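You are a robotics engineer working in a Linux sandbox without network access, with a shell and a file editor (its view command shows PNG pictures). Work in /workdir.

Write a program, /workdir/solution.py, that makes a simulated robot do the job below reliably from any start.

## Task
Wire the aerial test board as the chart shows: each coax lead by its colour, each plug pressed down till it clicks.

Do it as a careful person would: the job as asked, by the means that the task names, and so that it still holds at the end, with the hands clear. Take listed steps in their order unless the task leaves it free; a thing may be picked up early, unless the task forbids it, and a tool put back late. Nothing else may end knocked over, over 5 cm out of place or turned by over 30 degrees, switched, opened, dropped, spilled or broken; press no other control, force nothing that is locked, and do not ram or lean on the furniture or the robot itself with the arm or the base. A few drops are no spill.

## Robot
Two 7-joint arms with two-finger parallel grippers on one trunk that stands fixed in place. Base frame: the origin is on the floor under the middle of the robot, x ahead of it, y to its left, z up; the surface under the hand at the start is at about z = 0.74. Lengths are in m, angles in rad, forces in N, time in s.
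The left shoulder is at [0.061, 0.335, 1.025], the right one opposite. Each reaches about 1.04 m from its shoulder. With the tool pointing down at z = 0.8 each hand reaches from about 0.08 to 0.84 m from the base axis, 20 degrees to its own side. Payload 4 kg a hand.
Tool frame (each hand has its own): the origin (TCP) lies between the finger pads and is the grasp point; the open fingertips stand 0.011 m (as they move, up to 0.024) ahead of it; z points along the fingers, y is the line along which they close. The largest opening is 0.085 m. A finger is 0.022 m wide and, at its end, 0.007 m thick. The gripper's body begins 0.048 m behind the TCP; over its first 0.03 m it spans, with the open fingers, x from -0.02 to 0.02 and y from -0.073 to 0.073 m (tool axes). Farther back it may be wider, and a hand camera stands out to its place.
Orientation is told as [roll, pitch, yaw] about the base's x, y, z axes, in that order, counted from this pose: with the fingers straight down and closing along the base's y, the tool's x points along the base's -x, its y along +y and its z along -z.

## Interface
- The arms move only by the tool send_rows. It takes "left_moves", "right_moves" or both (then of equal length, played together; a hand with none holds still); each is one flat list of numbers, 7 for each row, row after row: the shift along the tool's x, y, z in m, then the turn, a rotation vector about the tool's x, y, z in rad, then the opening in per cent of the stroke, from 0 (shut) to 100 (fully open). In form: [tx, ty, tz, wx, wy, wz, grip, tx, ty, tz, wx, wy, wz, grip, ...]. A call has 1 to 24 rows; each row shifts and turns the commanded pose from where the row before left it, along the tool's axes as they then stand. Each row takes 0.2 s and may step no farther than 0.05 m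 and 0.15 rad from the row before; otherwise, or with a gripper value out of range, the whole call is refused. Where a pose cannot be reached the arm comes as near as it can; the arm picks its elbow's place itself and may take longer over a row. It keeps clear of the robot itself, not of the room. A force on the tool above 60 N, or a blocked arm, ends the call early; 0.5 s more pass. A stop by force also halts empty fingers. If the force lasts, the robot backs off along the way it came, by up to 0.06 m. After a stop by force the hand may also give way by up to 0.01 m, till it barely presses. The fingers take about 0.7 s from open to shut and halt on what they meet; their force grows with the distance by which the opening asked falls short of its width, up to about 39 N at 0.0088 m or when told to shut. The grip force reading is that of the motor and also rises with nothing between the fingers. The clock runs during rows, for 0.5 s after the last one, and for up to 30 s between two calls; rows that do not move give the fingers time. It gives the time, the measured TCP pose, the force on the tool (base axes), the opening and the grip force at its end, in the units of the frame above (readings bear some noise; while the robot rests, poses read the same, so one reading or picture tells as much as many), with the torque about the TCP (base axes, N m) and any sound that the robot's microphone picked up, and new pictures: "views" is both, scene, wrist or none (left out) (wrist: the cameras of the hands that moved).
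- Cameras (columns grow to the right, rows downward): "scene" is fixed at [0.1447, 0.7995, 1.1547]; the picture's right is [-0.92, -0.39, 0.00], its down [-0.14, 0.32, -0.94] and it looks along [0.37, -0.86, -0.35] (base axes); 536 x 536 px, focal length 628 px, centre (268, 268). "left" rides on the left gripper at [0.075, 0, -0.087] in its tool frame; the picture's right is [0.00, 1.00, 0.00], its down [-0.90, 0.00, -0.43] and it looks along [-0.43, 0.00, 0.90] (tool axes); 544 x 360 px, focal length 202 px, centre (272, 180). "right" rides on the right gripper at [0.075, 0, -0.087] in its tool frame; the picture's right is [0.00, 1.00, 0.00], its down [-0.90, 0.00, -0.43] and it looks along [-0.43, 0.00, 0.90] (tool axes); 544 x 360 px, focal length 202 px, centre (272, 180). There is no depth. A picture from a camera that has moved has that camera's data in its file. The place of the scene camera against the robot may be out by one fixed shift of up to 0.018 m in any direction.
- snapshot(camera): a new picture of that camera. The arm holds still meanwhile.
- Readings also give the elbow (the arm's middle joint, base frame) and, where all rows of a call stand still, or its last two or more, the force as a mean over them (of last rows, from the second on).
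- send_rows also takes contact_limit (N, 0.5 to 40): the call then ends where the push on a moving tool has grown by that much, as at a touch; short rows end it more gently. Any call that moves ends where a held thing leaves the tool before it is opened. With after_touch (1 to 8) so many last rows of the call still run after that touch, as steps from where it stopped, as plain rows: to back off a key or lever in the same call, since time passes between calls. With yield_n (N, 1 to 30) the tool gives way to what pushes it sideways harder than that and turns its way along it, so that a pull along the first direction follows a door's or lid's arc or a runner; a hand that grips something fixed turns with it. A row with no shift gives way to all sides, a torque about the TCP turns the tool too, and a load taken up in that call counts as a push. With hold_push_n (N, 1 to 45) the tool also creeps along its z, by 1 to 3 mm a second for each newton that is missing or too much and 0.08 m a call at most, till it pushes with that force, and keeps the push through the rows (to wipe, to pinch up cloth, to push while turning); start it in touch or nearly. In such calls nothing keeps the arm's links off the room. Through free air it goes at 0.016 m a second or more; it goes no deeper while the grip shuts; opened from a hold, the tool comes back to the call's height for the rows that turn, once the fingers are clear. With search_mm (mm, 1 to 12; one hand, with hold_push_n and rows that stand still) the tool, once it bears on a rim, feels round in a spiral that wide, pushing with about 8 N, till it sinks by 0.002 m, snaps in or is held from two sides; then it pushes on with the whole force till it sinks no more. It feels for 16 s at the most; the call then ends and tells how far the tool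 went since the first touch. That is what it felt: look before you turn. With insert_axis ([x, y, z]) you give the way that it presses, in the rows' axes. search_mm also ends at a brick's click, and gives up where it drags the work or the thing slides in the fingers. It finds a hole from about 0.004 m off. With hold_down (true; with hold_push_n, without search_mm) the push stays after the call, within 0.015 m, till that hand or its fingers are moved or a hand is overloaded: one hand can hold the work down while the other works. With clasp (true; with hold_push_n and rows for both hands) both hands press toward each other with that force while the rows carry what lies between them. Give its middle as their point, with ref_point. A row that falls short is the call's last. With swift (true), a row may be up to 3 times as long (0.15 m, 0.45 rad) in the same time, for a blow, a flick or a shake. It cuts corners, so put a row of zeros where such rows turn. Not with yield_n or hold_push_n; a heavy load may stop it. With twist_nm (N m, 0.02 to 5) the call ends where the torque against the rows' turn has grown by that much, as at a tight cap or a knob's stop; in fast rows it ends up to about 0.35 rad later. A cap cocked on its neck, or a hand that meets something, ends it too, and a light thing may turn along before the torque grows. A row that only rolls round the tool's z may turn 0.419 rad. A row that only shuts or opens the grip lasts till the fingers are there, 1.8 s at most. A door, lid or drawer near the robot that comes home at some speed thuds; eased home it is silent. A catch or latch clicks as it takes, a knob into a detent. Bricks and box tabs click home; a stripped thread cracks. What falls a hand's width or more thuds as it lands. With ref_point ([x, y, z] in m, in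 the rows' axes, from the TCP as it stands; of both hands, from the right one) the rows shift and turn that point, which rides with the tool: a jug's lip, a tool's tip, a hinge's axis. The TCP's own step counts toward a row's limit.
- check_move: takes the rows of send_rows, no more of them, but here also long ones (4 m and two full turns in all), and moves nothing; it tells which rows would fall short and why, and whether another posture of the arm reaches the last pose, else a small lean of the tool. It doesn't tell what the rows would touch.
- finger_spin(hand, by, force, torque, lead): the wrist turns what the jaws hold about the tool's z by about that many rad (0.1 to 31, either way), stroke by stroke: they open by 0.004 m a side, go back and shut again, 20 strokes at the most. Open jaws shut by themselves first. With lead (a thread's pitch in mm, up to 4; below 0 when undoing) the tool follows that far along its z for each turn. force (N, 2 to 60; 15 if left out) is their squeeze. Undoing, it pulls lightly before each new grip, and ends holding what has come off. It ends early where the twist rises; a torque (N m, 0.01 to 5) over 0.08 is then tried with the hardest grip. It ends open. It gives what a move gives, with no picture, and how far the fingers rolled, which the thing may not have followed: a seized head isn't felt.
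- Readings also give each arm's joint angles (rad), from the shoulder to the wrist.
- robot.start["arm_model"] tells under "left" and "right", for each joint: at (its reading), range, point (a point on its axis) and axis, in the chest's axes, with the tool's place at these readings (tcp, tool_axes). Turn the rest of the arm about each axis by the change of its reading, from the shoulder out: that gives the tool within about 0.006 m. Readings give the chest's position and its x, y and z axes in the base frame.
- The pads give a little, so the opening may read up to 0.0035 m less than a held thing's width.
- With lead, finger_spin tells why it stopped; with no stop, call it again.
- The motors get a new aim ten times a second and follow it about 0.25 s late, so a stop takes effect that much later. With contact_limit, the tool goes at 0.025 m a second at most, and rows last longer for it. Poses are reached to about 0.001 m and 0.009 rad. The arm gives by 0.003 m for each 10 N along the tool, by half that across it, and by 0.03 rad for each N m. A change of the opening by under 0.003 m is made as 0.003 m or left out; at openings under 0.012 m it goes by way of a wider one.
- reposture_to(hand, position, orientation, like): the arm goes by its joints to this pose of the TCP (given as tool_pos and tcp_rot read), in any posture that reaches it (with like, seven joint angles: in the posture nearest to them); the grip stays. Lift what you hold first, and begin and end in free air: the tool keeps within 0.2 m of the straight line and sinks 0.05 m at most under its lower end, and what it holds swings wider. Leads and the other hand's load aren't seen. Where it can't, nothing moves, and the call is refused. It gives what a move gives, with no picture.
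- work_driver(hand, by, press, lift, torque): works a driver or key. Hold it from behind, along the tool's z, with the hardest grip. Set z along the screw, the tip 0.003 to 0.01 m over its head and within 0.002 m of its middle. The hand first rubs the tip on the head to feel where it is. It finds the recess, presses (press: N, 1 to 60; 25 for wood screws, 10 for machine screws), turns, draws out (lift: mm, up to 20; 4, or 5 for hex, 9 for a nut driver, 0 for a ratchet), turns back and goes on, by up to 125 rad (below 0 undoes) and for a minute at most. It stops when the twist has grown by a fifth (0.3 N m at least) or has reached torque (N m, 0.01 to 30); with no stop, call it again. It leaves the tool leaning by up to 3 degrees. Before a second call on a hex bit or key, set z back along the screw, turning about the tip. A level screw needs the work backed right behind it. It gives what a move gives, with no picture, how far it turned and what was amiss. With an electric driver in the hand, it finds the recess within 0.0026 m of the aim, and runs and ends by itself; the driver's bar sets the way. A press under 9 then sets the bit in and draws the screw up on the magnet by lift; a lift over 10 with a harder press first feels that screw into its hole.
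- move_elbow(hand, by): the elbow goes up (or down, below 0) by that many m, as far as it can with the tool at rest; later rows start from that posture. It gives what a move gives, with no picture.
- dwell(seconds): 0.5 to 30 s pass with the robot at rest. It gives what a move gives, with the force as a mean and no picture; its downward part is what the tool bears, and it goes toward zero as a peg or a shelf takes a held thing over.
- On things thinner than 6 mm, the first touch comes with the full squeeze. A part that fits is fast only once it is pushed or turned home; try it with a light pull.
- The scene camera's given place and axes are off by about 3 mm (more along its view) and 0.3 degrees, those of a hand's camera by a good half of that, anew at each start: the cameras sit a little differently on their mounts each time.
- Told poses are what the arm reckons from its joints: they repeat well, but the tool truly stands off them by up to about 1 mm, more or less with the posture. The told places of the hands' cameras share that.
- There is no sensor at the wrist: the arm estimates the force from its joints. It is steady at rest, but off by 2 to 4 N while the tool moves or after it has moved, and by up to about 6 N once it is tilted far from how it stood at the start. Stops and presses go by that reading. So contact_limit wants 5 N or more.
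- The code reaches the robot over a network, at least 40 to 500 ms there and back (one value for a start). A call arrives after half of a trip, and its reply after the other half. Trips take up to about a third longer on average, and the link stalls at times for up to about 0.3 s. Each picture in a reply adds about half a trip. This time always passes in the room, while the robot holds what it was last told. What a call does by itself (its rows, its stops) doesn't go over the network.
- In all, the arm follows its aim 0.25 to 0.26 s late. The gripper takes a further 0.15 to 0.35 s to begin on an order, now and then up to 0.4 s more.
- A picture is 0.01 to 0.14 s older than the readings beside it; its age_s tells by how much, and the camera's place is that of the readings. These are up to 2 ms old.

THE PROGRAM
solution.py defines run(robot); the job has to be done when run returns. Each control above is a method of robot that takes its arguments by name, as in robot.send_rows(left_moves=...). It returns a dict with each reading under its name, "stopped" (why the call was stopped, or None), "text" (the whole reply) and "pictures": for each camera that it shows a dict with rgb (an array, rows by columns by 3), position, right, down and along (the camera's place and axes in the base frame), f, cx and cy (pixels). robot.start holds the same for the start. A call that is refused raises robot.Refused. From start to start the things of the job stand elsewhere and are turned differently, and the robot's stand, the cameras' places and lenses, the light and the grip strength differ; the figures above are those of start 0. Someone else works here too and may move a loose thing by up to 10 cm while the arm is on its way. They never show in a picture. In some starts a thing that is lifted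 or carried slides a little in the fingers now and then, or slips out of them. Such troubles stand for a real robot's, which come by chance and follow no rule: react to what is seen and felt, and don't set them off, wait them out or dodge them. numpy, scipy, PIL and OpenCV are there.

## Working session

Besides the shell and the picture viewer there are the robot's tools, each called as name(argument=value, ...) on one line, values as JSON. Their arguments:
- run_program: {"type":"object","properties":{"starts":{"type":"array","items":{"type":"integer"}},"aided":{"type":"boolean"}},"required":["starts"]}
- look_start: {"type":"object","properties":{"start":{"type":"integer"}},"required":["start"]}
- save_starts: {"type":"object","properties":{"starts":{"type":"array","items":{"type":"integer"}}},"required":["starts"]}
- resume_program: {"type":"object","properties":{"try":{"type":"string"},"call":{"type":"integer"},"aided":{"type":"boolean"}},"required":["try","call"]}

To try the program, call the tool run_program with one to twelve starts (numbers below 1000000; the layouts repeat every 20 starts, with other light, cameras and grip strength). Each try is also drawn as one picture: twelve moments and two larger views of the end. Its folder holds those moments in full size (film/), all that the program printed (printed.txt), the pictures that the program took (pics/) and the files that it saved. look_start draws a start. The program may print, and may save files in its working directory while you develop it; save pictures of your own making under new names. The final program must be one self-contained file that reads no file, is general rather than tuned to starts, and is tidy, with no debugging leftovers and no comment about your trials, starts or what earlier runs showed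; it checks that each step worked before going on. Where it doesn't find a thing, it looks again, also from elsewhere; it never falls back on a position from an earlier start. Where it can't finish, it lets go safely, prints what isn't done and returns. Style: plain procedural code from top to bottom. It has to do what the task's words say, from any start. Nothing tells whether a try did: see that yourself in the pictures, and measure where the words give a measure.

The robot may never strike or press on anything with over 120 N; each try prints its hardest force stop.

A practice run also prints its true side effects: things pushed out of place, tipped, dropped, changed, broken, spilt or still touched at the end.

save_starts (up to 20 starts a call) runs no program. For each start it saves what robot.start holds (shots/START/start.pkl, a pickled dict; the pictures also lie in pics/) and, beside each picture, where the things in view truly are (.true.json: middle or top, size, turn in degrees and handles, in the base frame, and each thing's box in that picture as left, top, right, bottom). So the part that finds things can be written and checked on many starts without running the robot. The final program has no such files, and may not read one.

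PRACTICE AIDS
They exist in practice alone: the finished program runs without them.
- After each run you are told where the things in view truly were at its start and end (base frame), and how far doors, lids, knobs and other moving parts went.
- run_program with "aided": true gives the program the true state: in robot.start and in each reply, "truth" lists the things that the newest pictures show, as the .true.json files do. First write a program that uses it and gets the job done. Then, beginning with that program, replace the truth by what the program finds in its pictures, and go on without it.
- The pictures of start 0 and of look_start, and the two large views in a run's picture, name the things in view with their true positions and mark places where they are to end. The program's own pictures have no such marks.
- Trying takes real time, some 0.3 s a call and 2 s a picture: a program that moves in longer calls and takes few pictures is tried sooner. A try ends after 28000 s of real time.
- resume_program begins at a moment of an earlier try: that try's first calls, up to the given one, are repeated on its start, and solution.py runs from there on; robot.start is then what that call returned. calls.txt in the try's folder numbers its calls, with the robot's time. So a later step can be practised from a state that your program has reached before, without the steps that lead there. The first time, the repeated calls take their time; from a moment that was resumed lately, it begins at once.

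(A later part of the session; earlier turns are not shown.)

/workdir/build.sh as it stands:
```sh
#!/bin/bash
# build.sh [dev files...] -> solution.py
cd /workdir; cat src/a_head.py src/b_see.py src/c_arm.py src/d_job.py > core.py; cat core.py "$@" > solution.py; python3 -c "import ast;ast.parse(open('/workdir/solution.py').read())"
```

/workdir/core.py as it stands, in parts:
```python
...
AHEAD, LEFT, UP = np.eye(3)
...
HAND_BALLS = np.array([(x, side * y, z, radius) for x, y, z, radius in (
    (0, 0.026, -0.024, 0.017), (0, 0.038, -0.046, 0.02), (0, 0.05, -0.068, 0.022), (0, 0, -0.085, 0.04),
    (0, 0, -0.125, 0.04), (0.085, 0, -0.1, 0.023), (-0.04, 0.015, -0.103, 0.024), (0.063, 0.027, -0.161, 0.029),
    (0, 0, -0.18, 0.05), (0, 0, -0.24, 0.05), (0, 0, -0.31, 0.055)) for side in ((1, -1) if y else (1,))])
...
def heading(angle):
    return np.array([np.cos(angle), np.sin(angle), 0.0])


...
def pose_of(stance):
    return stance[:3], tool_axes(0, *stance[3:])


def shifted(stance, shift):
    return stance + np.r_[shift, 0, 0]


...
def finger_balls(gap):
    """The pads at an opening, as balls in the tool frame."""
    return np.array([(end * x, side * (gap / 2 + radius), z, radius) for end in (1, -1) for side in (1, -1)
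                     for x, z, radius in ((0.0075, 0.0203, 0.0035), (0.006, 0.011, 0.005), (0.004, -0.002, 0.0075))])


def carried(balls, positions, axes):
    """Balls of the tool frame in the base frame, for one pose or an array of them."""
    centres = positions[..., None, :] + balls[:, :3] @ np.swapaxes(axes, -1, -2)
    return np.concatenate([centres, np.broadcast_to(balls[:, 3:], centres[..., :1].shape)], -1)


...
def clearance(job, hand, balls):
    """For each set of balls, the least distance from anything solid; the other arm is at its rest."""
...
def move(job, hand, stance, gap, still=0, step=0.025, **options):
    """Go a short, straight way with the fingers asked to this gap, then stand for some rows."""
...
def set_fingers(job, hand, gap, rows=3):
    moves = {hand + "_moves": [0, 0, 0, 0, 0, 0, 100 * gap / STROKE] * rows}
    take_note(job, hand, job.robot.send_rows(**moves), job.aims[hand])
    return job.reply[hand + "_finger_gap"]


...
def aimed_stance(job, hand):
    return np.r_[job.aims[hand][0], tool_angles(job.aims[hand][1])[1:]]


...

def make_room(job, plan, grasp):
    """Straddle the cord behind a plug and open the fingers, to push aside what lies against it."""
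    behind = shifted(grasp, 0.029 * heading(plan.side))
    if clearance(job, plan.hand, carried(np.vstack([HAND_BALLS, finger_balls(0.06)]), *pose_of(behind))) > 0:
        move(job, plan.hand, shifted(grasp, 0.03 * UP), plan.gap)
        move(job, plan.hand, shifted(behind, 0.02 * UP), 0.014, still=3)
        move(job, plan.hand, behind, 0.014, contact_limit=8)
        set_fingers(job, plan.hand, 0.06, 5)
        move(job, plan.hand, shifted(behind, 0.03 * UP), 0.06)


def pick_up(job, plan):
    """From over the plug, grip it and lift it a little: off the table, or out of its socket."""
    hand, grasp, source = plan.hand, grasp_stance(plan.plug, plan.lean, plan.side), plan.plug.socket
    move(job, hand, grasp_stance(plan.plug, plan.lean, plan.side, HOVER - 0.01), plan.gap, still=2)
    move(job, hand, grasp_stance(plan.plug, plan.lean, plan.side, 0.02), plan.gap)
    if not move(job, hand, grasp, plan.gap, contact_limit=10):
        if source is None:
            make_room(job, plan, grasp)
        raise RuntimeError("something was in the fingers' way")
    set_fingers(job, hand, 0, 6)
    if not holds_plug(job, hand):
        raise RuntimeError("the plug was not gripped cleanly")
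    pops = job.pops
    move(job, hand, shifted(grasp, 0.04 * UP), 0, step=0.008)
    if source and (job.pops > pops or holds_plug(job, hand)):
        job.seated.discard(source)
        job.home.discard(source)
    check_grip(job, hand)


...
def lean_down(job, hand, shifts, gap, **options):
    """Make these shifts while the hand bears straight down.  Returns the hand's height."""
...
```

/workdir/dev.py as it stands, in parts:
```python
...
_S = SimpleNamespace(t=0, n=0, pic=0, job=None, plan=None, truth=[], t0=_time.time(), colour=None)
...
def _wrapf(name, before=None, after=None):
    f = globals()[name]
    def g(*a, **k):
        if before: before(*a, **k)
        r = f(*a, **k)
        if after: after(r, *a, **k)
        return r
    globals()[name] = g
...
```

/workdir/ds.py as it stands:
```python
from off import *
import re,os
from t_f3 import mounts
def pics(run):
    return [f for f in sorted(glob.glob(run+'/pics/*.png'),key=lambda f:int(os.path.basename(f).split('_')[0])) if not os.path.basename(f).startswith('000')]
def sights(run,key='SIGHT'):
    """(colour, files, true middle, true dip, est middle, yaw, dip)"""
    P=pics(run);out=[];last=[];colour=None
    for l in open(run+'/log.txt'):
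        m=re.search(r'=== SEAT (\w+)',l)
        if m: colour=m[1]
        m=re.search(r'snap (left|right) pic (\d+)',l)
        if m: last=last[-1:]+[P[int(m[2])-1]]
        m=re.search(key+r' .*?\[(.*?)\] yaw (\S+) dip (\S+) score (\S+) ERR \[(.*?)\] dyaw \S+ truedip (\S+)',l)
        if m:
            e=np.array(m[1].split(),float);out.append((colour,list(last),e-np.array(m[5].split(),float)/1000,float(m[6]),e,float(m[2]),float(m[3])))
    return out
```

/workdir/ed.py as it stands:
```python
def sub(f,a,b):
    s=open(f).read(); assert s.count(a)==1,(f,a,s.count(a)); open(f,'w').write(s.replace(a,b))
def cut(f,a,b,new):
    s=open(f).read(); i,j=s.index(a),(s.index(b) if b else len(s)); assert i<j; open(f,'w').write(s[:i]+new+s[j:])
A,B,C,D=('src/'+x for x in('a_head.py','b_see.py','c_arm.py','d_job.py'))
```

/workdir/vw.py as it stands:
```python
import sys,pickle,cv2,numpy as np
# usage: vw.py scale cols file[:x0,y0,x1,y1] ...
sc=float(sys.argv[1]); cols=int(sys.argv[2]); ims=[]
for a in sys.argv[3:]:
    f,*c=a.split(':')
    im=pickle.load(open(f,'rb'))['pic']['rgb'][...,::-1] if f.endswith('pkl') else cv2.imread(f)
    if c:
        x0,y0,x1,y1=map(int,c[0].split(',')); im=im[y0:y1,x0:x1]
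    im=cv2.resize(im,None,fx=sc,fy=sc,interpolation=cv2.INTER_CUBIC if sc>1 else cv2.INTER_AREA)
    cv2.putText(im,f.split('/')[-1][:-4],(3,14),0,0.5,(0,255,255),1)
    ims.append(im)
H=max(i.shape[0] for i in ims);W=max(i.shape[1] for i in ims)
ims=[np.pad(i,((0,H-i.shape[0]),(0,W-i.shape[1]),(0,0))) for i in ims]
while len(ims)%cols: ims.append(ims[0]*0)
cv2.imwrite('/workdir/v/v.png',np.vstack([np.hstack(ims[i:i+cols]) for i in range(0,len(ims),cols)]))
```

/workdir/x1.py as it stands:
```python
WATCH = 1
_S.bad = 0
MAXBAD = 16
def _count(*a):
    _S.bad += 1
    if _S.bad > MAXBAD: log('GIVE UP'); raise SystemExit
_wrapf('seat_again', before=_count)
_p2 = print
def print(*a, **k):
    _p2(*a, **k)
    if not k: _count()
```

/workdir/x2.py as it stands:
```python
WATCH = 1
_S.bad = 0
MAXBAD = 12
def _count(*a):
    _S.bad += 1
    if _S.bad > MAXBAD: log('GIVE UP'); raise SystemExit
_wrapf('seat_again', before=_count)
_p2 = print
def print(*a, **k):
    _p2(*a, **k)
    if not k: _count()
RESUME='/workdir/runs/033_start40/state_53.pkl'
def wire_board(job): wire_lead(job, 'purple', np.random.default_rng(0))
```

```bash
cd /workdir && cp -r src src_037 && python3 pp.py -b 037
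```

```text
## 037_start63
#342 gre [r0.12 b-12 t+47 d29] L earOUT c8.4 38/-49>-0+ OK-2 !done: all leads are wired as the
## 037_start65
#90 blu R splOUT1 c5.9 45/31>-30 land-102 nat-18 REF left the tool#114 !plug slipped out of the fingers
#118 blu [r0.23 b-19 t-47 d-0] R splOUT1 c5.8 45/31>-30 land-102 nat-18 left the tool#134 !right arm was stopped: stopped (
#138 blu [r0.27 b-13 t-20 d-0] R None c6.5 31/58>0 ROOM !something was in the fingers' wa
#159 blu R splOUT1 c7.0 38/59>-30 land-102 nat-18 ROOM !something was in the fingers' wa
#388 gre L ampIN c6.2 45/4>15 land84 nat+21 !plug slipped out of the fingers
#441 gre [r0.13 b-7 t+46 d19] L earOUT c3.5 45/-50>-0+ OK-1 !done: all leads are wired as the
## 037_start66
#306 gre L ampIN c13.0 45/-35>-135 land126 nat+9 left the tool#330 !left arm was stopped: stopped (l
#367 gre [r0.12 b+47 t-21 d15] R earOUT c3.6 45/-74>-0+ OK-7 !done: all leads are wired as the
## 037_start68
#160 yel L srcOUT c1.5 45/16>30 land102 nat+18 REF F REF F REF F !plug did not go into its socket
#262 yel - - - - AGAIN R srcOUT c4.4 45/0>45 land132 nat+18 pop#297 OK-0
#483 gre [r0.12 b+37 t-21 d14] R earOUT c3.3 45/-75>-0+ F OK-8 !done: all leads are wired as the
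## 037_start69
#346 gre [r0.15 b+13 t+60 d-0] L earOUT c2.7 45/-36>-0+ OK-5 !done: all leads are wired as the
## 037_start75
#55 pur [r0.08 b-33 t-108 d19] R metB c8.7 45/-30>-60- thud#85 !plug slipped out of the fingers
#85 pur NONE AGAIN R None c3.9 38/-60>-0 pop#103
#176 pur [r0.09 b-21 t-15 d35] L metB c3.0 45/117>240+ F R UNCL
#227 pur REPRESS meter B !plug in meter B did not click
#236 pur R metB c2.3 38/-107>-45+ left the tool#261 !right arm was stopped: stopped (
#265 pur AGAIN R None c3.5 38/-60>-0 pop#278
#329 blu R splOUT1 c9.6 38/-17>-45 land-102 nat-33 !plug no longer lies where it was
#340 blu [r0.29 b+22 t-95 d-0] R splOUT1 c9.8 38/-17>-45 land-102 nat-33 ROOM !something was in the fingers' wa
#361 blu [r0.31 b+19 t-109 d-0] R None c3.2 8/-31>-0 ROOM !something was in the fingers' wa
#414 blu [r0.16 b+6 t-40 d4] L metA c12.1 38/32>-120- REF F OK-3
#668 pur R metB c12.8 45/-75>135+ !plug was not gripped cleanly
#688 pur NONE AGAIN R splOUT2 c17.3 38/90>135 land-72 nat-18 pop#707 F OK-1
#726 pur [r0.17 b+44 t+95 d8] R metB c2.7 31/-157>-240+ F OK-0 !done: all leads are wired as the
## 037_start78
#171 yel L srcOUT c1.8 45/-29>15 land78 nat+27 F s-8.0 R UNCL
#229 yel REPRESS source OUT !plug in source OUT did not click
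#411 gre [r0.11 b+67 t-15 d17] L earOUT c3.4 45/-69>0+ OK-1 !done: all leads are wired as the
## 037_start80
#161 yel L srcOUT c2.1 45/6>30 land102 nat+18 left the tool#182 !left arm was stopped: stopped (l
#328 gre L ampIN c3.6 31/71>15 land84 nat+21 F R UNCL
#383 gre REPRESS amplifier IN !plug in amplifier IN did not cli
#427 gre [r0.13 b-36 t+4 d29] L earOUT c10.4 31/-116>15+ R OK30 !done: all leads are wired as the
## 037_start82
#91 blu R splOUT1 c5.6 38/14>-45 land-108 nat-27 !plug slipped out of the fingers
#366 gre [r0.11 b-30 t+41 d19] L earOUT c8.4 38/-55>-0+ OK-4 !done: all leads are wired as the
## 037_start87
#168 yel NONE L None c1.1 8/-8>-0
#226 yel - - AGAIN L srcOUT c4.5 45/-15>45 land132 nat+18 pop#249 OK-1
#268 yel [r0.15 b-6 t+42 d13] L earIN c10.0 38/-6>15+ left the tool#290 !left arm was stopped: stopped (l
#294 yel NONE AGAIN R None c4.9 38/30>0 pop#309
#470 gre L ampIN c3.9 31/-35>15 land84 nat+21 F F F !plug did not go into its socket
#532 gre [r0.26 b-6 t+92 d15] L ampIN c12.0 31/-4>15 land66 nat+39 ROOM !something was in the fingers' wa
#553 gre [r0.26 b+13 t+112 d12] L None c7.3 8/25>-0 !plug no longer lies where it was
#562 gre L ampIN c13.2 31/-1>15 land60 nat+45 ROOM !something was in the fingers' wa
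#583 gre [r0.26 b+19 t+117 d15] L ampIN c12.2 31/-3>15 land72 nat+33 ROOM !something was in the fingers' wa
#604 gre [r0.26 b+7 t+106 d14] L None c7.8 8/-2>-0 ROOM !something was in the fingers' wa
#625 gre L ampIN c14.4 38/-3>15 land60 nat+45 ROOM !something was in the fingers' wa
#677 gre [r0.18 b+9 t+27 d27] L earOUT c5.7 45/-93>15+ F OK-2 !done: all leads are wired as the
## 037_start91
#341 gre [r0.12 b-12 t+48 d26] L earOUT c8.1 38/-90>15+ F OK-2 !done: all leads are wired as the
## 037_start93
#89 blu R splOUT1 c12.0 38/44>-45 land-108 nat-27 ROOM !something was in the fingers' wa
#110 blu [r0.31 b+40 t-47 d-0] R splOUT1 c11.7 38/45>-45 land-108 nat-27 !plug no longer lies where it was
#120 blu [r0.31 b+40 t-47 d-0] R None c6.3 8/25>-0 ROOM !something was in the fingers' wa
#288 red L ampOUT c7.3 45/-35>15 land84 nat+21 ROOM !something was in the fingers' wa
#421 gre [r0.13 b+7 t+9 d16] L earOUT c9.1 38/-87>-0+ !plug was not gripped cleanly
#446 gre L earOUT c5.9 45/-137>0+ F OK-5 !done: all leads are wired as the
```

```bash
cd /workdir && cat c.sh; W=210 ./c.sh 037_start65 100 136 | grep -v snap; echo; W=210 ./c.sh 037_start66 322 331; echo; W=210 ./c.sh 037_start80 175 183;  echo; W=210 ./c.sh 037_start87 282 291
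```

```text
#!/bin/bash
# c.sh run from to [grep-filter]
awk -v a=$2 -v b=$3 '{ if (match($0,/#[0-9]+\]/)) n=substr($0,RSTART+1,RLENGTH-2)+0; if (n>=a && n<=b) print }' /workdir/runs/$1/log.txt | grep -E "${4:-.}" | grep -v "snap [a-z]* pic [0-9]* \[\]" | sed -E 's/^\[ *[0-9.]+ (#[0-9]+)\]/\1/; s/ Q \[.*//; s/stopped in row [0-9]+ \([a-z ]*\): the force on the tool changed[^|]*/STOP/; s/send ([lr]) /\1 /; s/ G [0-9.]*//; s/array//g; s/ +/ /g; s/-0\. /0 /g' | cut -c1-${W:-170}
#100 repo r [0.787, -0.231, 1.1847] [145. 52. -35.] F [-2.3, 5.2, -2.3] gap 0.0852 
#101 repo r [0.7723, -0.3601, 1.1594] [-157. 60. -2.] F [-4.9, 4.0, -0.5] gap 0.0852 
#102 repo r [0.7058, -0.4547, 1.0674] [-104. 52. 22.] F [-3.2, 2.9, 1.0] gap 0.0852 
#103 repo r [0.5993, -0.4665, 0.9575] [-67. 43. 27.] F [-5.0, 2.4, 2.5] gap 0.0852 
#104 repo r [0.4766, -0.3932, 0.8952] [-34. 41. 26.] F [-1.0, 1.3, 1.4] gap 0.0852 
#105 repo r [0.3673, -0.2796, 0.9255] [0 45. 31.] F [-0.8, 0.1, 1.2] gap 0.0852 
#106 r [0.3461, -0.2458, 0.8457] [0 45. 31.] F [-1.2, -0.4, 1.4] gap 0.0852 
#108 r [0.3876, -0.315, 0.8461] [ 0. 45. 31.] F [-0.2, 1.9, 2.0] gap 0.0852 
#109 SIGHT [ 0.3549 -0.2867 0.7475] yaw -149 dip -0 score 0.92 ERR [-1.1 0.3 -0.5] dyaw -0 truedip 0
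#110 r [0.3668, -0.2796, 0.8365] [0 45. 31.] F [-0.9, 1.8, 2.1] gap 0.0316 
#111 r [0.3672, -0.2793, 0.7854] [0 45. 31.] F [-1.2, 0.9, 2.3] gap 0.0316 
#112 r [0.3671, -0.2796, 0.766] [ 0. 45. 31.] F [-2.3, 0.5, 2.8] gap 0.0316 
#113 r [0.367, -0.2795, 0.766] [ 0. 45. 31.] F [-2.4, 0.4, 2.9] gap 0.0149 
#114 r [0.3669, -0.2791, 0.806] [0 45. 31.] F [0.0, -0.8, 0.9] gap 0.0 stopped in row 6 (right hand): the held thing left the tool; the commanded pose is now the measured one
#115 r [0.3669, -0.2791, 0.806] [0 45. 31.] F [-0.2, -0.8, 1.0] gap 0.0319 
#116 r [0.394, -0.2624, 0.8381] [ 0. 45. 31.] F [-2.2, -0.5, 0.7] gap 0.0319 
#117 r [0.4185, -0.248, 0.9269] [ 0. 45. 31.] F [-2.8, 0.6, 3.3] gap 0.0319 
#118 r [0.4186, -0.2482, 0.9263] [ 0. 45. 31.] F [-2.5, 1.6, 3.1] gap 0.0852 
#118 PRINT blue lead: the plug slipped out of the fingers
#118 === SEAT blue real 184
#119 repo r [0.4155, -0.2093, 0.9129] [ 0. 0 0.] F [-0.1, 1.1, 2.2] gap 0.0852 
#121 repo r [0.4148, -0.3497, 0.9134] [ 0. 0 0.] F [-0.1, 1.0, 1.1] gap 0.0852 
#122 FOUND blue [ 0.354 -0.2834 0.7475] yaw -149 dip -0 score 0.90 ERR [0 0.6 -0.5] dyaw -1 truedip 0
#122 FOUND blue [ 0.3752 -0.3213 0.749 ] yaw -148 dip 0 score 0.90 ERR [-0.8 0.7 1. ] dyaw -0 truedip 0
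#122 PLAN right splitter OUT 1 tilt 0 cost 5.8 lean 45 gyaw 31 yaw -30 gap 0.032 land [ 0.4189 -0.3286] plug [ 0.354 -0.2834 0.7475] sense 0 bend -90 top [ 0.4698 -0.0889]
#123 repo r [0.3662, -0.2762, 0.9259] [ 0. 45. 32.] F [-0.7, -0.4, 2.5] gap 0.0852 
#124 r [0.3448, -0.2417, 0.8459] [ 0. 45. 32.] F [-0.9, 0.2, 2.3] gap 0.0852 
#126 r [0.3868, -0.311, 0.8463] [ 1. 45. 32.] F [-0.4, 0.0, 3.0] gap 0.0852 
#127 SIGHT [ 0.3533 -0.2834 0.7475] yaw -148 dip -0 score 0.92 ERR [-0.7 0.6 -0.5] dyaw -0 truedip 0
#128 r [0.365, -0.2766, 0.8357] [ 0. 45. 32.] F [-1.0, 0.5, 1.2] gap 0.0324 
#129 r [0.3657, -0.2762, 0.7857] [ 0. 45. 32.] F [-1.6, 1.7, 2.1] gap 0.0324 
#130 r [0.3656, -0.2761, 0.7659] [ 0. 45. 32.] F [-2.1, 1.5, 1.3] gap 0.0324 
#131 r [0.3654, -0.2762, 0.7659] [ 0. 45. 32.] F [-2.0, 1.5, 1.5] gap 0.0149 
#132 r [0.3655, -0.2761, 0.806] [ 0. 45. 32.] F [-0.8, 1.2, 2.4] gap 0.0149 
#133 INHAND off [-0.4 -1.2 -0.9] dip 0 want 0
#133 OTHER [ 0.375 -0.322 0.748] rel [-0.0162 -0.044 -0.058 ] yaw -145.0 dip 0
#134 repo r [0.3646, -0.2773, 0.9528] [0 23. 31.] F [-0.2, 0.8, 0.5] gap 0.0 heard: thud | stopped (right hand): the held thing left the tool; the commanded pose is now the measured one
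#135 r [0.3648, -0.2775, 0.9524] [0 23. 31.] F [0.7, 0.4, 1.9] gap 0.0319 
#136 r [0.3801, -0.268, 0.994] [ 0. 23. 31.] F [-1.0, 0.1, 3.8] gap 0.0319 

#322 l [0.3618, 0.3153, 0.8467] [ 0. 45. -34.] F [-0.1, 3.1, 1.2] gap 0.0853 
#323 SIGHT [0.3731 0.3571 0.7475] yaw 145 dip -0 score 0.90 ERR [0.1 0.1 0.5] dyaw 0 truedip 0
#324 l [0.3843, 0.3489, 0.8361] [ 0 45. -35.] F [-1.4, -0.4, 1.0] gap 0.0316 
#325 l [0.3845, 0.3489, 0.7856] [ 0 45. -35.] F [-0.7, 0.6, 1.2] gap 0.0316 
#326 l [0.3845, 0.3491, 0.7662] [ 0 45. -35.] F [-0.5, 0.0, 2.2] gap 0.0316 
#327 l [0.3844, 0.3492, 0.7663] [ 0 45. -35.] F [-0.5, 0.1, 2.6] gap 0.0149 
#328 l [0.3844, 0.3491, 0.8063] [ 0 45. -35.] F [0.3, 1.0, -1.5] gap 0.0149 
#329 INHAND off [-1.4 0.6 0 ] dip 0 want -0
#329 OTHER [0.345 0.321 0.748] rel [-0.0161 -0.0457 -0.0583] yaw -217.0 dip 0
#330 repo l [0.394, 0.352, 0.9084] [ 1. 31. -32.] F [-2.2, -1.2, 2.4] gap 0.0 dq0.36 heard: thud | stopped (left hand): the held thing left the tool; the commanded pose is now the measured one
#331 l [0.3957, 0.3519, 0.9052] [ 1. 31. -33.] F [0.3, 0.6, 1.0] gap 0.032 

#175 SIGHT [0.3685 0.1592 0.7475] yaw -174 dip -0 score 0.91 ERR [-0.5 -0.8 0.5] dyaw -0 truedip 0
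#176 l [0.3824, 0.1612, 0.8361] [ 0. 45. 6.] F [2.4, 2.4, 0.8] gap 0.0325 
#177 l [0.3825, 0.1611, 0.7857] [ 0. 45. 6.] F [0.7, 1.8, 1.1] gap 0.0325 
#178 l [0.3827, 0.1609, 0.7656] [ 0. 45. 6.] F [2.0, 3.7, 0.0] gap 0.0325 
#179 l [0.3827, 0.161, 0.7658] [ 0. 45. 6.] F [2.1, 3.7, 0.0] gap 0.0148 
#180 l [0.3825, 0.1609, 0.8065] [ 0. 45. 6.] F [2.0, 3.6, -0.2] gap 0.0148 
#181 OTHER [0.365 0.205 0.748] rel [-0.0132 0.0456 -0.0585] yaw -174.0 dip 0
#181 OTHER [0.367 0.161 0.748] rel [-0.0154 0.0016 -0.0585] yaw -174.0 dip 0
#182 repo l [0.3824, 0.1609, 0.8061] [ 0. 45. 6.] F [1.9, 3.7, -0.1] gap 0.0 dq0.65 stopped (left hand): the held thing left the tool; the commanded pose is now the measured one
#183 l [0.3824, 0.1608, 0.8061] [ 0. 45. 6.] F [1.9, 3.6, -0.2] gap 0.0319 

#282 l [0.5562, 0.1726, 0.8509] [ 0. 25. -6.] F [-0.9, -0.7, 0.1] gap 0.0851 
#283 SIGHT [0.5644 0.2122 0.7507] yaw 174 dip 14 score 0.91 ERR [ 0.4 0.2 -1.3] dyaw 15 truedip 18
#284 l [0.5614, 0.2125, 0.8415] [0 24. -6.] F [1.2, -2.3, 0.2] gap 0.0228 
#285 l [0.5677, 0.2116, 0.7917] [0 24. -6.] F [-0.5, 0.0, 0.7] gap 0.0228 
#286 l [0.5702, 0.2116, 0.7715] [0 24. -6.] F [0.4, 0.4, 0.9] gap 0.0228 
#287 l [0.5705, 0.2121, 0.7715] [0 24. -6.] F [0.6, 0.5, 0.2] gap 0.0148 
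#288 l [0.5703, 0.2118, 0.8122] [0 24. -6.] F [1.1, -1.3, -3.1] gap 0.0148 
#289 INHAND off [ 0.7 -0.4 -0.9] dip 18 want 14
#289 OTHER [0.65 0.095 0.812] rel [ 0.0913 -0.108 -0.0002] yaw -123.0 dip 89
#290 repo l [0.5806, 0.1616, 0.8856] [0 3. -3.] F [1.1, -1.4, -0.3] gap 0.0 heard: thud | stopped (left hand): the held thing left the tool; the commanded pose is now the measured one
#291 l [0.5807, 0.163, 0.8845] [0 3. -3.] F [0.5, -1.1, -1.8] gap 0.0228 
```

```bash
cd /workdir && W=200 ./c.sh 037_start87 532 676 'FOUND|PLAN|SIGHT|STOP|MAKE|PRINT|INHAND|OTHER'; grep -E "snap" runs/037_start87/log.txt | awk '{print $3,$2}' | tr '\n' ' ' | grep -o "#5[3-9][0-9]\]" | tr '\n' ' '; cat pic.py
```

```text
#532 PRINT green lead: the plug did not go into its socket
#536 FOUND green [0.5728 0.3651 0.7508] yaw 176 dip 15 score 0.77 ERR [ 1.8 -0.9 1.8] dyaw -12 truedip 6
#536 PLAN left amplifier IN tilt 0 cost 12.0 lean 31 gyaw -4 yaw 15 gap 0.023 land [0.6198 0.338 ] plug [0.5728 0.3651 0.7508] sense 0 bend 90 top [0.5201 0.1141]
#541 SIGHT [0.5714 0.3657 0.75 ] yaw -177 dip 11 score 0.76 ERR [ 0.4 -0.3 1. ] dyaw -5 truedip 6
#544 MAKEROOM
#553 PRINT green lead: something was in the fingers' way
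#557 FOUND green [0.5713 0.3657 0.7501] yaw 178 dip 12 score 0.77 ERR [ 2.3 -0.3 1.1] dyaw -11 truedip 6
#557 FOUND green [0.5943 0.3666 0.7475] yaw -155 dip -0 score 0.68 ERR [10.3 16.6 -0.5] dyaw -25 truedip 0
#557 PLAN left None tilt 0 cost 7.3 lean 8 gyaw 25 yaw -0 gap 0.023 land [0.6001 0.4151] plug [0.5943 0.3666 0.7475] sense 0 bend 90 top 
#562 PRINT green lead: the plug no longer lies where it was seen
#566 FOUND green [0.5712 0.3659 0.7505] yaw 179 dip 14 score 0.78 ERR [ 2.2 -0.1 1.5] dyaw -10 truedip 6
#566 PLAN left amplifier IN tilt 0 cost 13.2 lean 31 gyaw -1 yaw 15 gap 0.023 land [0.6426 0.3263] plug [0.5712 0.3659 0.7505] sense 0 bend 90 top [0.5201 0.1141]
#571 SIGHT [0.5705 0.3662 0.75 ] yaw -176 dip 11 score 0.78 ERR [1.5 0.2 1. ] dyaw -5 truedip 6
#574 MAKEROOM
#583 PRINT green lead: something was in the fingers' way
#587 FOUND green [0.571 0.3651 0.7508] yaw 177 dip 15 score 0.77 ERR [2. 0.1 1.8] dyaw -11 truedip 6
#587 FOUND green [0.5816 0.3574 0.7614] yaw -145 dip -29 score 0.68 ERR [-1.4 7.4 14.4] dyaw -14 truedip 0
#587 PLAN left amplifier IN tilt 0 cost 12.2 lean 31 gyaw -3 yaw 15 gap 0.023 land [0.5959 0.3472] plug [0.571 0.3651 0.7508] sense 0 bend 90 top [0.5201 0.1141]
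#592 SIGHT [0.5696 0.3658 0.7475] yaw -176 dip -0 score 0.79 ERR [ 0.6 0.8 -1.5] dyaw -4 truedip 6
#595 MAKEROOM
#604 PRINT green lead: something was in the fingers' way
#608 FOUND green [0.571 0.3654 0.7506] yaw 178 dip 14 score 0.77 ERR [ 2. -0.6 1.6] dyaw -10 truedip 6
#608 FOUND green [0.5819 0.3592 0.758 ] yaw -147 dip -21 score 0.68 ERR [-0.1 9.2 11. ] dyaw -16 truedip 0
#608 PLAN left None tilt 0 cost 7.8 lean 8 gyaw -2 yaw -0 gap 0.023 land [0.6001 0.2551] plug [0.571 0.3654 0.7506] sense 0 bend 90 top 
#613 SIGHT [0.5698 0.3662 0.7496] yaw -173 dip 9 score 0.77 ERR [0.8 0.2 0.6] dyaw -1 truedip 6
#616 MAKEROOM
#625 PRINT green lead: something was in the fingers' way
#629 FOUND green [0.5707 0.3655 0.7504] yaw 177 dip 13 score 0.77 ERR [ 2.7 -0.5 1.4] dyaw -11 truedip 5
#629 FOUND green [0.5805 0.3573 0.7618] yaw -145 dip -31 score 0.69 ERR [-2.5 8.3 13.8] dyaw -13 truedip 0
#629 PLAN left amplifier IN tilt 0 cost 14.4 lean 38 gyaw -3 yaw 15 gap 0.023 land [0.6426 0.3263] plug [0.5707 0.3655 0.7504] sense 0 bend 90 top [0.5201 0.1141]
#634 SIGHT [0.5702 0.3656 0.7506] yaw -179 dip 14 score 0.75 ERR [ 2.2 -0.4 1.6] dyaw -7 truedip 5
#637 MAKEROOM
#646 PRINT green lead: something was in the fingers' way
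#650 FOUND green [0.5683 0.3681 0.7495] yaw -176 dip 9 score 0.78 ERR [1.3 0.1 0.5] dyaw -7 truedip 5
#650 PLAN left amplifier IN tilt 0 cost 13.0 lean 38 gyaw 4 yaw 15 gap 0.023 land [0.6426 0.3263] plug [0.5683 0.3681 0.7495] sense 0 bend 90 top [0.5201 0.1141]
#655 SIGHT [0.5684 0.3678 0.7502] yaw -176 dip 12 score 0.76 ERR [ 1.4 -0.2 1.2] dyaw -7 truedip 5
#661 OTHER [0.588 0.352 0.748] rel [ 0.0116 -0.0169 -0.0634] yaw -127.0 dip 0
#661 INHAND off [-1.4 -0.7 1.9] dip 5 want 12
#669 OTHER [0.592 0.313 0.752] rel [ 0.1405 0.1732 -0.085 ] yaw -265.0 dip 18
#669 INHAND off [-1.3 -0.9 1.6] dip 82 want 90
#534] #536] #539] #541] #555] #557] #560] #562] #564] #566] #569] #571] #585] #587] #590] #592] import sys,os,re
from ds import pics
# pic.py scale cols run:call[:crop] ... -> the last picture at or before a call
fs=[]
for a in sys.argv[3:]:
    run,call,*crop=a.split(':');P=pics('runs/'+run);k=None
    for l in open(f'runs/{run}/log.txt'):
        m=re.search(r'#(\d+)\].*snap \w+ pic (\d+)',l)
        if m and int(m[1])<=int(call): k=int(m[2])
    fs.append(':'.join([P[k-1]]+crop))
os.system(f'python3 vw.py {sys.argv[1]} {sys.argv[2]} '+' '.join(fs))
```

```bash
cd /workdir && W=200 ./c.sh 037_start87 541 553; python3 pic.py 2 2 037_start87:539:130,40,410,260 037_start87:541:130,40,410,260 037_start93:98:130,40,410,260 037_start65:147:130,40,410,260;  W=200 ./c.sh 037_start93 89 160 'FOUND|PLAN|SIGHT|STOP|MAKE|PRINT|INHAND|OTHER'; W=200 ./c.sh 037_start65 138 200 'FOUND|PLAN|SIGHT|STOP|MAKE|PRINT|INHAND|OTHER'
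```

```text
#541 SIGHT [0.5714 0.3657 0.75 ] yaw -177 dip 11 score 0.76 ERR [ 0.4 -0.3 1. ] dyaw -5 truedip 6
#542 l [0.5681, 0.3657, 0.8399] [0 20. 3.] F [0.5, -1.5, -0.3] gap 0.0228 
#543 l [0.5738, 0.3661, 0.7909] [0 20. 3.] F [-0.3, -1.1, -0.3] gap 0.0228 
#544 l [0.575, 0.366, 0.7789] [0 20. 3.] F [0.2, -1.3, 2.0] gap 0.0228 STOP
#544 MAKEROOM
#545 l [0.5751, 0.3656, 0.8013] [0 20. 3.] F [0.0, 1.3, -2.3] gap 0.0228 
#546 l [0.6038, 0.3671, 0.7909] [0 20. 3.] F [-0.1, 0.3, 0.4] gap 0.0141 
#547 l [0.6051, 0.3672, 0.7757] [0 20. 3.] F [-0.1, -2.1, 2.3] gap 0.0141 STOP
#548 l [0.6036, 0.3668, 0.7753] [0 20. 3.] F [-0.1, -1.6, 0.5] gap 0.06 
#549 l [0.6026, 0.3674, 0.8007] [ 0. 20. 3.] F [0.1, 0.7, -2.4] gap 0.06 
#550 l [0.6026, 0.3675, 0.8009] [ 0. 20. 3.] F [0.5, -0.2, -2.2] gap 0.0232 
#551 l [0.6182, 0.367, 0.8435] [ 0. 20. 3.] F [-0.4, -0.2, -1.5] gap 0.0232 
#552 l [0.6315, 0.3678, 0.9408] [ 0. 20. 3.] F [1.1, -1.1, -2.4] gap 0.0232 
#553 l [0.6311, 0.368, 0.9405] [ 0. 20. 3.] F [0.5, -1.1, -0.9] gap 0.0851 
#553 PRINT green lead: something was in the fingers' way
#553 === SEAT green real 924
#94 FOUND blue [ 0.5331 -0.4232 0.7475] yaw -155 dip -0 score 0.79 ERR [-1.9 2.8 -0.5] dyaw -5 truedip 0
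#94 FOUND blue [ 0.5272 -0.4091 0.7504] yaw -136 dip -11 score 0.76 ERR [ 0.2 -0.1 2.4] dyaw 2 truedip 0
#94 PLAN right splitter OUT 1 tilt 0 cost 12.0 lean 38 gyaw 44 yaw -45 gap 0.023 land [ 0.3431 -0.3714] plug [ 0.5272 -0.4091 0.7504] sense 0 bend -90 top [ 0.4188 -0.1384]
#103 SIGHT [ 0.5271 -0.41 0.7542] yaw -134 dip -20 score 0.75 ERR [ 0.1 -1. 6.2] dyaw 4 truedip 0
#106 MAKEROOM
#110 PRINT blue lead: something was in the fingers' way
#115 FOUND blue [ 0.5329 -0.4229 0.7475] yaw -155 dip -0 score 0.80 ERR [-1.1 3.1 0.5] dyaw -5 truedip 0
#115 FOUND blue [ 0.527 -0.4092 0.749 ] yaw -135 dip -7 score 0.77 ERR [ 0. -0.2 1. ] dyaw 3 truedip 0
#115 PLAN right splitter OUT 1 tilt 0 cost 11.7 lean 38 gyaw 45 yaw -45 gap 0.023 land [ 0.3431 -0.3714] plug [ 0.527 -0.4092 0.749 ] sense 0 bend -90 top [ 0.4188 -0.1384]
#120 PRINT blue lead: the plug no longer lies where it was seen
#124 FOUND blue [ 0.5326 -0.4234 0.7475] yaw -155 dip -0 score 0.80 ERR [-1.4 2.6 0.5] dyaw -5 truedip 0
#124 FOUND blue [ 0.5272 -0.4092 0.7475] yaw -136 dip -0 score 0.78 ERR [ 0.2 -0.2 -0.5] dyaw 2 truedip 0
#124 PLAN right None tilt 0 cost 6.3 lean 8 gyaw 25 yaw -0 gap 0.023 land [ 0.5485 -0.4048] plug [ 0.5326 -0.4234 0.7475] sense 0 bend 90 top 
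#129 SIGHT [ 0.5337 -0.4247 0.7475] yaw -152 dip -0 score 0.82 ERR [-0.3 1.3 0.5] dyaw -2 truedip 0
#132 MAKEROOM
#141 PRINT blue lead: something was in the fingers' way
#145 FOUND blue [ 0.5326 -0.4233 0.7475] yaw -152 dip -0 score 0.90 ERR [-0.4 0.7 -0.5] dyaw -0 truedip 0
#145 FOUND blue [ 0.5117 -0.3899 0.7475] yaw -150 dip -0 score 0.90 ERR [-0.3 1.1 0.5] dyaw -0 truedip 0
#145 PLAN right splitter OUT 1 tilt 0 cost 6.7 lean 45 gyaw 30 yaw -30 gap 0.032 land [ 0.3679 -0.378 ] plug [ 0.5117 -0.3899 0.7475] sense 0 bend -90 top [ 0.4188 -0.1384]
#150 SIGHT [ 0.5104 -0.3906 0.7475] yaw -150 dip -0 score 0.91 ERR [-1.6 0.4 0.5] dyaw -0 truedip 0
#156 INHAND off [-1.6 -0.4 -0.8] dip 0 want 0
#156 OTHER [ 0.534 -0.426 0.748] rel [-0.0112 -0.0427 -0.0579] yaw -152.0 dip 0
#138 PRINT blue lead: the right arm was stopped: stopped (right hand): the held thing left the tool; the commanded pose is now the measured one
#142 FOUND blue [ 0.3558 -0.3309 0.7475] yaw -122 dip -0 score 0.86 ERR [-0.2 1.1 0.5] dyaw -1 truedip 0
#142 FOUND blue [ 0.38 -0.323 0.7491] yaw -135 dip 1 score 0.83 ERR [-1. 0. 2.1] dyaw -1 truedip 0
#142 PLAN right None tilt 0 cost 6.5 lean 31 gyaw 58 yaw 0 gap 0.023 land [ 0.6 -0.2755] plug [ 0.3558 -0.3309 0.7475] sense 0 bend -90 top 
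#147 SIGHT [ 0.3553 -0.3308 0.7475] yaw -121 dip -0 score 0.87 ERR [-0.7 1.2 0.5] dyaw 0 truedip 0
#150 MAKEROOM
#159 PRINT blue lead: something was in the fingers' way
#163 FOUND blue [ 0.388 -0.336 0.7491] yaw -128 dip 2 score 0.90 ERR [-1. 1. 2.1] dyaw -0 truedip 0
#163 FOUND blue [ 0.3553 -0.3308 0.7491] yaw -121 dip 0 score 0.89 ERR [-0.7 0.2 1.1] dyaw -0 truedip 0
#163 PLAN right splitter OUT 1 tilt 0 cost 7.0 lean 38 gyaw 59 yaw -30 gap 0.026 land [ 0.4189 -0.3286] plug [ 0.3553 -0.3308 0.7491] sense 0 bend -90 top [ 0.4698 -0.0889]
#168 SIGHT [ 0.3554 -0.3311 0.7475] yaw -121 dip -0 score 0.90 ERR [-0.6 -0.1 -0.5] dyaw 0 truedip 0
#171 MAKEROOM
#180 PRINT blue lead: something was in the fingers' way
#184 FOUND blue [ 0.3554 -0.3305 0.7475] yaw -121 dip -0 score 0.90 ERR [-0.6 0.5 -0.5] dyaw -0 truedip 0
#184 FOUND blue [ 0.3926 -0.3422 0.749 ] yaw -124 dip 0 score 0.89 ERR [-0.4 0.8 2. ] dyaw 0 truedip 0
#184 PLAN right splitter OUT 1 tilt 0 cost 8.2 lean 38 gyaw 59 yaw -45 gap 0.032 land [ 0.3941 -0.3219] plug [ 0.3554 -0.3305 0.7475] sense 0 bend -90 top [ 0.4698 -0.0889]
#189 SIGHT [ 0.3555 -0.3307 0.7475] yaw -121 dip -0 score 0.91 ERR [-0.5 0.3 -0.5] dyaw 0 truedip 0
#195 INHAND off [-0.4 -0.6 0.5] dip 0 want -0
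#195 OTHER [ 0.391 -0.345 0.748] rel [-0.0052 -0.0379 -0.0588] yaw -119.0 dip 0
```

View /workdir/v/v.png

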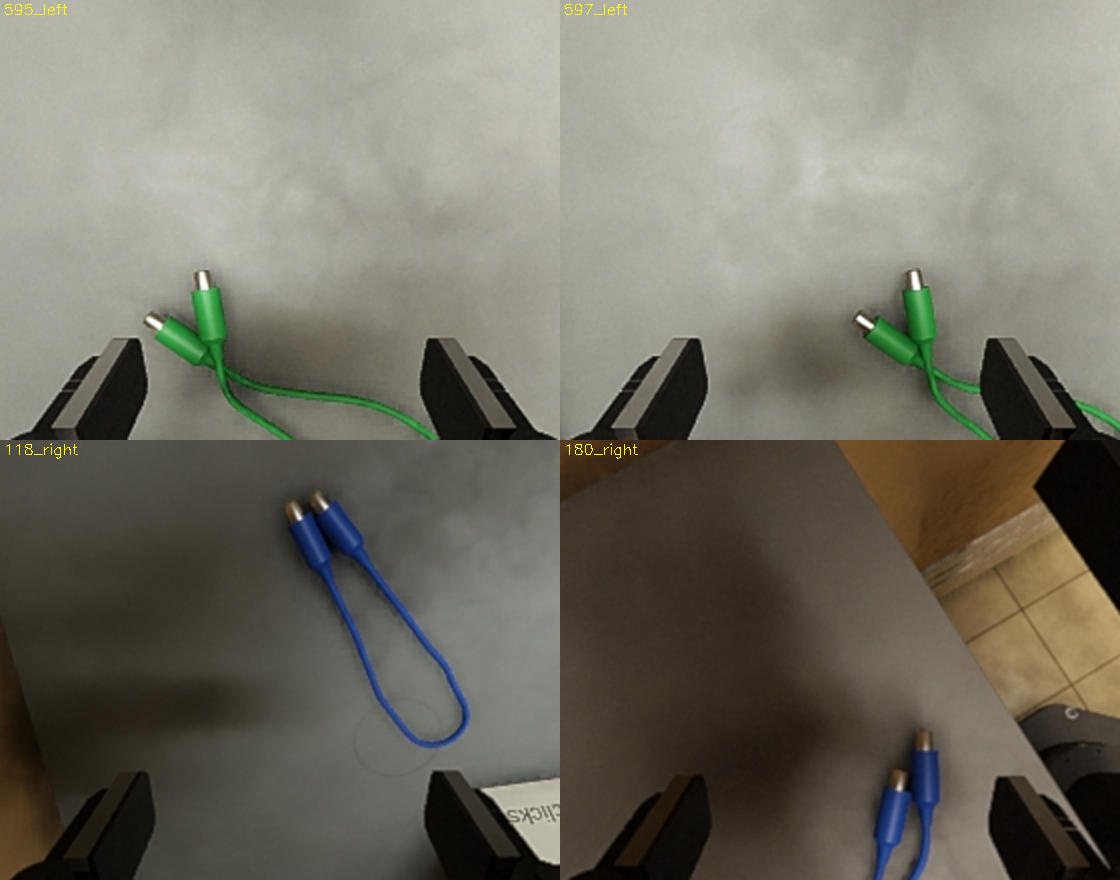

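```bash
cd /workdir; cat > e3.py <<'EOF'
from ed import *
cut(D,'def make_room(','def pick_up(','''def make_room(job, plan, grasp):
    """Push aside what lies against a plug: open the fingers where they bear on it, then astride the cord behind the plug."""
    behind, wide = shifted(grasp, 0.029 * heading(plan.side)), np.vstack([HAND_BALLS, finger_balls(0.06)])
    if clearance(job, plan.hand, carried(wide, *pose_of(grasp))) > 0:
        for gap in (0.034, 0.046, 0.06):
            lean_down(job, plan.hand, np.zeros((3, 3)), gap, hold_push_n=5)
    if False and clearance(job, plan.hand, carried(wide, *pose_of(behind))) > 0:
        move(job, plan.hand, shifted(grasp, 0.03 * UP), plan.gap)
        move(job, plan.hand, shifted(behind, 0.02 * UP), 0.014, still=3)
        move(job, plan.hand, behind, 0.014, contact_limit=8)
        set_fingers(job, plan.hand, 0.06, 5)
    move(job, plan.hand, shifted(aimed_stance(job, plan.hand), 0.03 * UP), job.reply[plan.hand + "_finger_gap"])


''')
EOF
python3 e3.py; cat > rs.sh <<'EOF'
#!/bin/bash
# rs.sh : build a resume experiment that picks the state file by the robot's time, stops after one plug is seated
cd /workdir; cat x1.py > x2.py; cat >> x2.py <<EOT
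RESUME='/workdir/runs/$1/state_$2.pkl'
EOT
[ -n "$3" ] && cat >> x2.py <<EOT
def _stop(*a):
    _S.done = getattr(_S, 'done', 0) + 1
    if _S.done >= $3: raise SystemExit
_wrapf('press_home', after=_stop)
EOT
./build.sh dev.py x2.py
EOF
chmod +x rs.sh; ./rs.sh 037_start93 89 1
```

```text
(no output)
```

resume_program(try="037_start93", call=89, aided=true)

```text
start 93: the program ran to its end; ended at 330 s after 88 calls; force stops 0; side effects: none; picture: runs/038_start93/film.png
truly, at the start (base frame, m): yellow coax lead middle [0.399, 0.247, 0.743]; yellow coax plug middle [0.304, 0.283, 0.747], turned -98.0 degrees; yellow coax plug middle [0.297, 0.24, 0.747], turned -98.0 degrees; green coax lead middle [0.371, 0.166, 0.744]; green coax plug middle [0.292, 0.152, 0.747], turned -97.0 degrees; green coax plug middle [0.287, 0.108, 0.747], turned -97.0 degrees; red coax lead middle [0.487, 0.288, 0.744]; red coax plug middle [0.385, 0.296, 0.747], turned -82.0 degrees; red coax plug middle [0.391, 0.252, 0.748], turned -81.0 degrees; blue coax lead middle [0.645, -0.402, 0.743]; blue coax plug middle [0.553, -0.352, 0.747], turned -104.0 degrees; blue coax plug middle [0.541, -0.423, 0.747], turned -91.0 degrees; purple coax lead middle [0.52, -0.343, 0.743]; purple coax plug middle [0.451, -0.268, 0.747], turned -125.0 degrees; purple coax plug middle [0.426, -0.304, 0.747], turned -125.0 degrees; wiring chart middle [0.773, -0.084, 0.873], turned -81.0 degrees
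truly, at the end (base frame, m): yellow coax lead middle [0.399, 0.247, 0.743]; yellow coax plug middle [0.304, 0.283, 0.747], turned -98.0 degrees; yellow coax plug middle [0.297, 0.24, 0.747], turned -98.0 degrees; green coax lead middle [0.371, 0.166, 0.744]; green coax plug middle [0.292, 0.152, 0.747], turned -97.0 degrees; green coax plug middle [0.287, 0.108, 0.747], turned -97.0 degrees; red coax lead middle [0.487, 0.288, 0.744]; red coax plug middle [0.385, 0.296, 0.747], turned -82.0 degrees; red coax plug middle [0.391, 0.252, 0.748], turned -81.0 degrees; blue coax lead middle [0.471, -0.205, 0.841]; blue coax plug middle [0.42, -0.139, 0.794], turned -118.0 degrees; blue coax plug middle [0.416, -0.289, 0.757], turned -39.0 degrees; purple coax lead middle [0.475, -0.117, 0.877]; purple coax plug middle [0.42, -0.185, 0.794], turned -128.0 degrees; purple coax plug middle [0.55, -0.093, 0.812], turned 79.0 degrees; wiring chart middle [0.773, -0.084, 0.873], turned -81.0 degrees
blue lead: the plug no longer lies where it was seen
blue lead: something was in the fingers' way
blue lead: something was in the fingers' way
```

```bash
cd /workdir && W=200 ./c.sh 038_start93 89 160 | grep -v repo | cut -c1-150 | head -70
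```

```text
#89 === SEAT blue real 101
#94 FOUND blue [ 0.5349 -0.4222 0.7475] yaw -154 dip -0 score 0.80 ERR [-0.1 3.8 -0.5] dyaw -4 truedip 0
#94 FOUND blue [ 0.5274 -0.4091 0.7517] yaw -135 dip -12 score 0.75 ERR [ 0.4 -0.1 3.7] dyaw 3 truedip 0
#94 PLAN right splitter OUT 1 tilt 0 cost 12.1 lean 38 gyaw 45 yaw -45 gap 0.023 land [ 0.3431 -0.3714] plug [ 0.5274 -0.4091 0.7517] sense 0 bend -90
#100 r [0.515, -0.3641, 0.8481] [0 50. 45.] F [1.1, -0.3, -0.7] gap 0.0849 
#102 r [0.5718, -0.421, 0.8474] [ 0. 50. 45.] F [0.7, 0.5, -1.0] gap 0.0849 
#103 PRINT blue lead: the plug no longer lies where it was seen
#103 === SEAT blue real 120
#107 FOUND blue [ 0.5277 -0.4084 0.7475] yaw -136 dip -0 score 0.82 ERR [ 0.7 0.6 -0.5] dyaw 2 truedip 0
#107 FOUND blue [ 0.5336 -0.4237 0.7475] yaw -153 dip -0 score 0.79 ERR [-1.4 2.3 -0.5] dyaw -3 truedip 0
#107 PLAN right splitter OUT 1 tilt 0 cost 11.1 lean 38 gyaw 44 yaw -45 gap 0.023 land [ 0.3431 -0.3714] plug [ 0.5277 -0.4084 0.7475] sense 0 bend -9
#109 r [0.5075, -0.3718, 0.8463] [0 38. 44.] F [1.0, -0.6, -0.6] gap 0.0849 
#111 r [0.563, -0.4302, 0.8459] [ 0. 38. 44.] F [0.4, -0.2, -1.0] gap 0.0849 
#112 SIGHT [ 0.5258 -0.4095 0.7475] yaw -137 dip -0 score 0.82 ERR [-1.2 -0.5 -0.5] dyaw 1 truedip 0
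#113 r [0.5329, -0.4025, 0.8366] [ 0. 38. 43.] F [1.9, 1.1, -1.3] gap 0.0228 
#114 r [0.5334, -0.4019, 0.7859] [ 0. 38. 43.] F [-0.1, 0.2, -1.6] gap 0.0228 
#115 r [0.5338, -0.4019, 0.7797] [0 38. 43.] F [-0.5, 0.1, -0.7] gap 0.0228 STOP
#115 MAKEROOM
#116 r [0.5342, -0.4024, 0.7798] [-1. 38. 43.] F [0.1, 0.6, 4.4] gap 0.0336 
#117 r [0.5347, -0.4018, 0.7778] [0 38. 43.] F [1.4, 0.5, 3.8] gap 0.0459 
#118 r [0.5334, -0.4026, 0.7671] [ 0. 38. 43.] F [1.5, -0.5, -0.5] gap 0.06 
#119 r [0.5337, -0.402, 0.7981] [ 0. 38. 43.] F [1.7, -0.4, -0.6] gap 0.06 
#120 r [0.5338, -0.4017, 0.7971] [0 38. 43.] F [1.2, -0.8, -1.3] gap 0.0231 
#121 r [0.5536, -0.3824, 0.8333] [0 38. 43.] F [1.1, 0.0, -1.2] gap 0.0231 
#122 r [0.5713, -0.3662, 0.9249] [-1. 38. 43.] F [0.2, -0.5, -0.2] gap 0.0231 
#123 r [0.5713, -0.3663, 0.9247] [-1. 38. 43.] F [0.5, -0.4, -0.5] gap 0.0852 
#123 PRINT blue lead: something was in the fingers' way
#123 === SEAT blue real 139
#127 FOUND blue [ 0.5269 -0.4084 0.7475] yaw -137 dip -0 score 0.84 ERR [-0.1 0.6 -0.5] dyaw 1 truedip 0
#127 FOUND blue [ 0.5385 -0.4247 0.7475] yaw -151 dip -0 score 0.82 ERR [1.5 2.3 0.5] dyaw -2 truedip 0
#127 PLAN right None tilt 0 cost 6.2 lean 8 gyaw 43 yaw -0 gap 0.023 land [ 0.5486 -0.3248] plug [ 0.5269 -0.4084 0.7475] sense 0 bend -90 top 
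#129 r [0.4981, -0.3809, 0.8459] [ 0. 8. 43.] F [0.2, 0.8, 0.7] gap 0.0852 
#131 r [0.5522, -0.4396, 0.8461] [ 0. 8. 43.] F [0.7, 0.4, -0.5] gap 0.0852 
#132 SIGHT [ 0.5267 -0.4081 0.7475] yaw -138 dip -0 score 0.86 ERR [-0.3 0.9 -0.5] dyaw 0 truedip 0
#133 r [0.5249, -0.4097, 0.8366] [ 0. 8. 42.] F [-0.3, 0.4, 0.0] gap 0.0231 
#134 r [0.5257, -0.4096, 0.7865] [ 0. 8. 42.] F [-0.6, 0.2, 0.5] gap 0.0231 
#135 r [0.5258, -0.4095, 0.7768] [0 8. 42.] F [-0.3, 2.0, 0.6] gap 0.0228 STOP
#135 MAKEROOM
#136 r [0.5251, -0.4094, 0.7764] [0 8. 42.] F [-1.5, 1.9, 4.1] gap 0.0345 
#137 r [0.5243, -0.4093, 0.7741] [0 8. 42.] F [-0.3, 1.7, 2.5] gap 0.0471 
#138 r [0.525, -0.4102, 0.7712] [ 0. 8. 42.] F [-0.6, -0.9, 3.7] gap 0.0615 
#139 r [0.5245, -0.4101, 0.8004] [ 0. 8. 42.] F [1.5, 1.1, -0.1] gap 0.06 
#140 r [0.5247, -0.41, 0.8006] [ 0. 8. 42.] F [1.4, 1.2, 0.0] gap 0.0231 
#141 r [0.5296, -0.4056, 0.8449] [ 0. 8. 42.] F [0.4, 0.6, -0.4] gap 0.0231 
#142 r [0.5333, -0.4022, 0.945] [ 0. 8. 42.] F [-0.6, 0.1, -0.1] gap 0.0231 
#143 r [0.5334, -0.402, 0.9447] [ 0. 8. 42.] F [0.1, 0.2, -0.3] gap 0.0852 
#143 PRINT blue lead: something was in the fingers' way
#143 === SEAT blue real 158
#147 FOUND blue [ 0.5404 -0.4298 0.7475] yaw -148 dip -0 score 0.90 ERR [-0.6 1.2 0.5] dyaw -0 truedip 0
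#147 FOUND blue [ 0.5258 -0.4068 0.7475] yaw -138 dip -0 score 0.89 ERR [-0.2 1.2 -0.5] dyaw -0 truedip 0
#147 PLAN right splitter OUT 1 tilt 0 cost 9.5 lean 38 gyaw 42 yaw -30 gap 0.023 land [ 0.3679 -0.378 ] plug [ 0.5258 -0.4068 0.7475] sense 0 bend -90
#149 r [0.5071, -0.3694, 0.8466] [ 0. 38. 42.] F [0.6, -0.4, -1.4] gap 0.0852 
#151 r [0.5601, -0.4306, 0.8464] [ 0. 38. 42.] F [1.5, -0.1, -0.2] gap 0.0852 
#152 SIGHT [ 0.5248 -0.4079 0.7475] yaw -139 dip -0 score 0.92 ERR [-1.2 0.1 -0.5] dyaw -1 truedip 0
#153 r [0.5323, -0.4011, 0.8368] [0 38. 42.] F [-0.2, 0.0, -1.1] gap 0.0228 
#154 r [0.5326, -0.4008, 0.7865] [0 38. 42.] F [1.0, -0.1, -0.6] gap 0.0228 
#155 r [0.5326, -0.4006, 0.7663] [0 38. 42.] F [0.9, -0.1, -0.5] gap 0.0228 
#156 r [0.5326, -0.4005, 0.7663] [0 38. 42.] F [1.1, -0.2, -0.3] gap 0.0147 
#157 r [0.5334, -0.4005, 0.8071] [0 38. 42.] F [1.0, 0.1, -1.7] gap 0.0147 
#158 INHAND off [-0.9 0.1 -0.8] dip 0 want -0
#158 OTHER [ 0.543 -0.434 0.748] rel [-0.0151 -0.0314 -0.0591] yaw -147.0 dip 0
```

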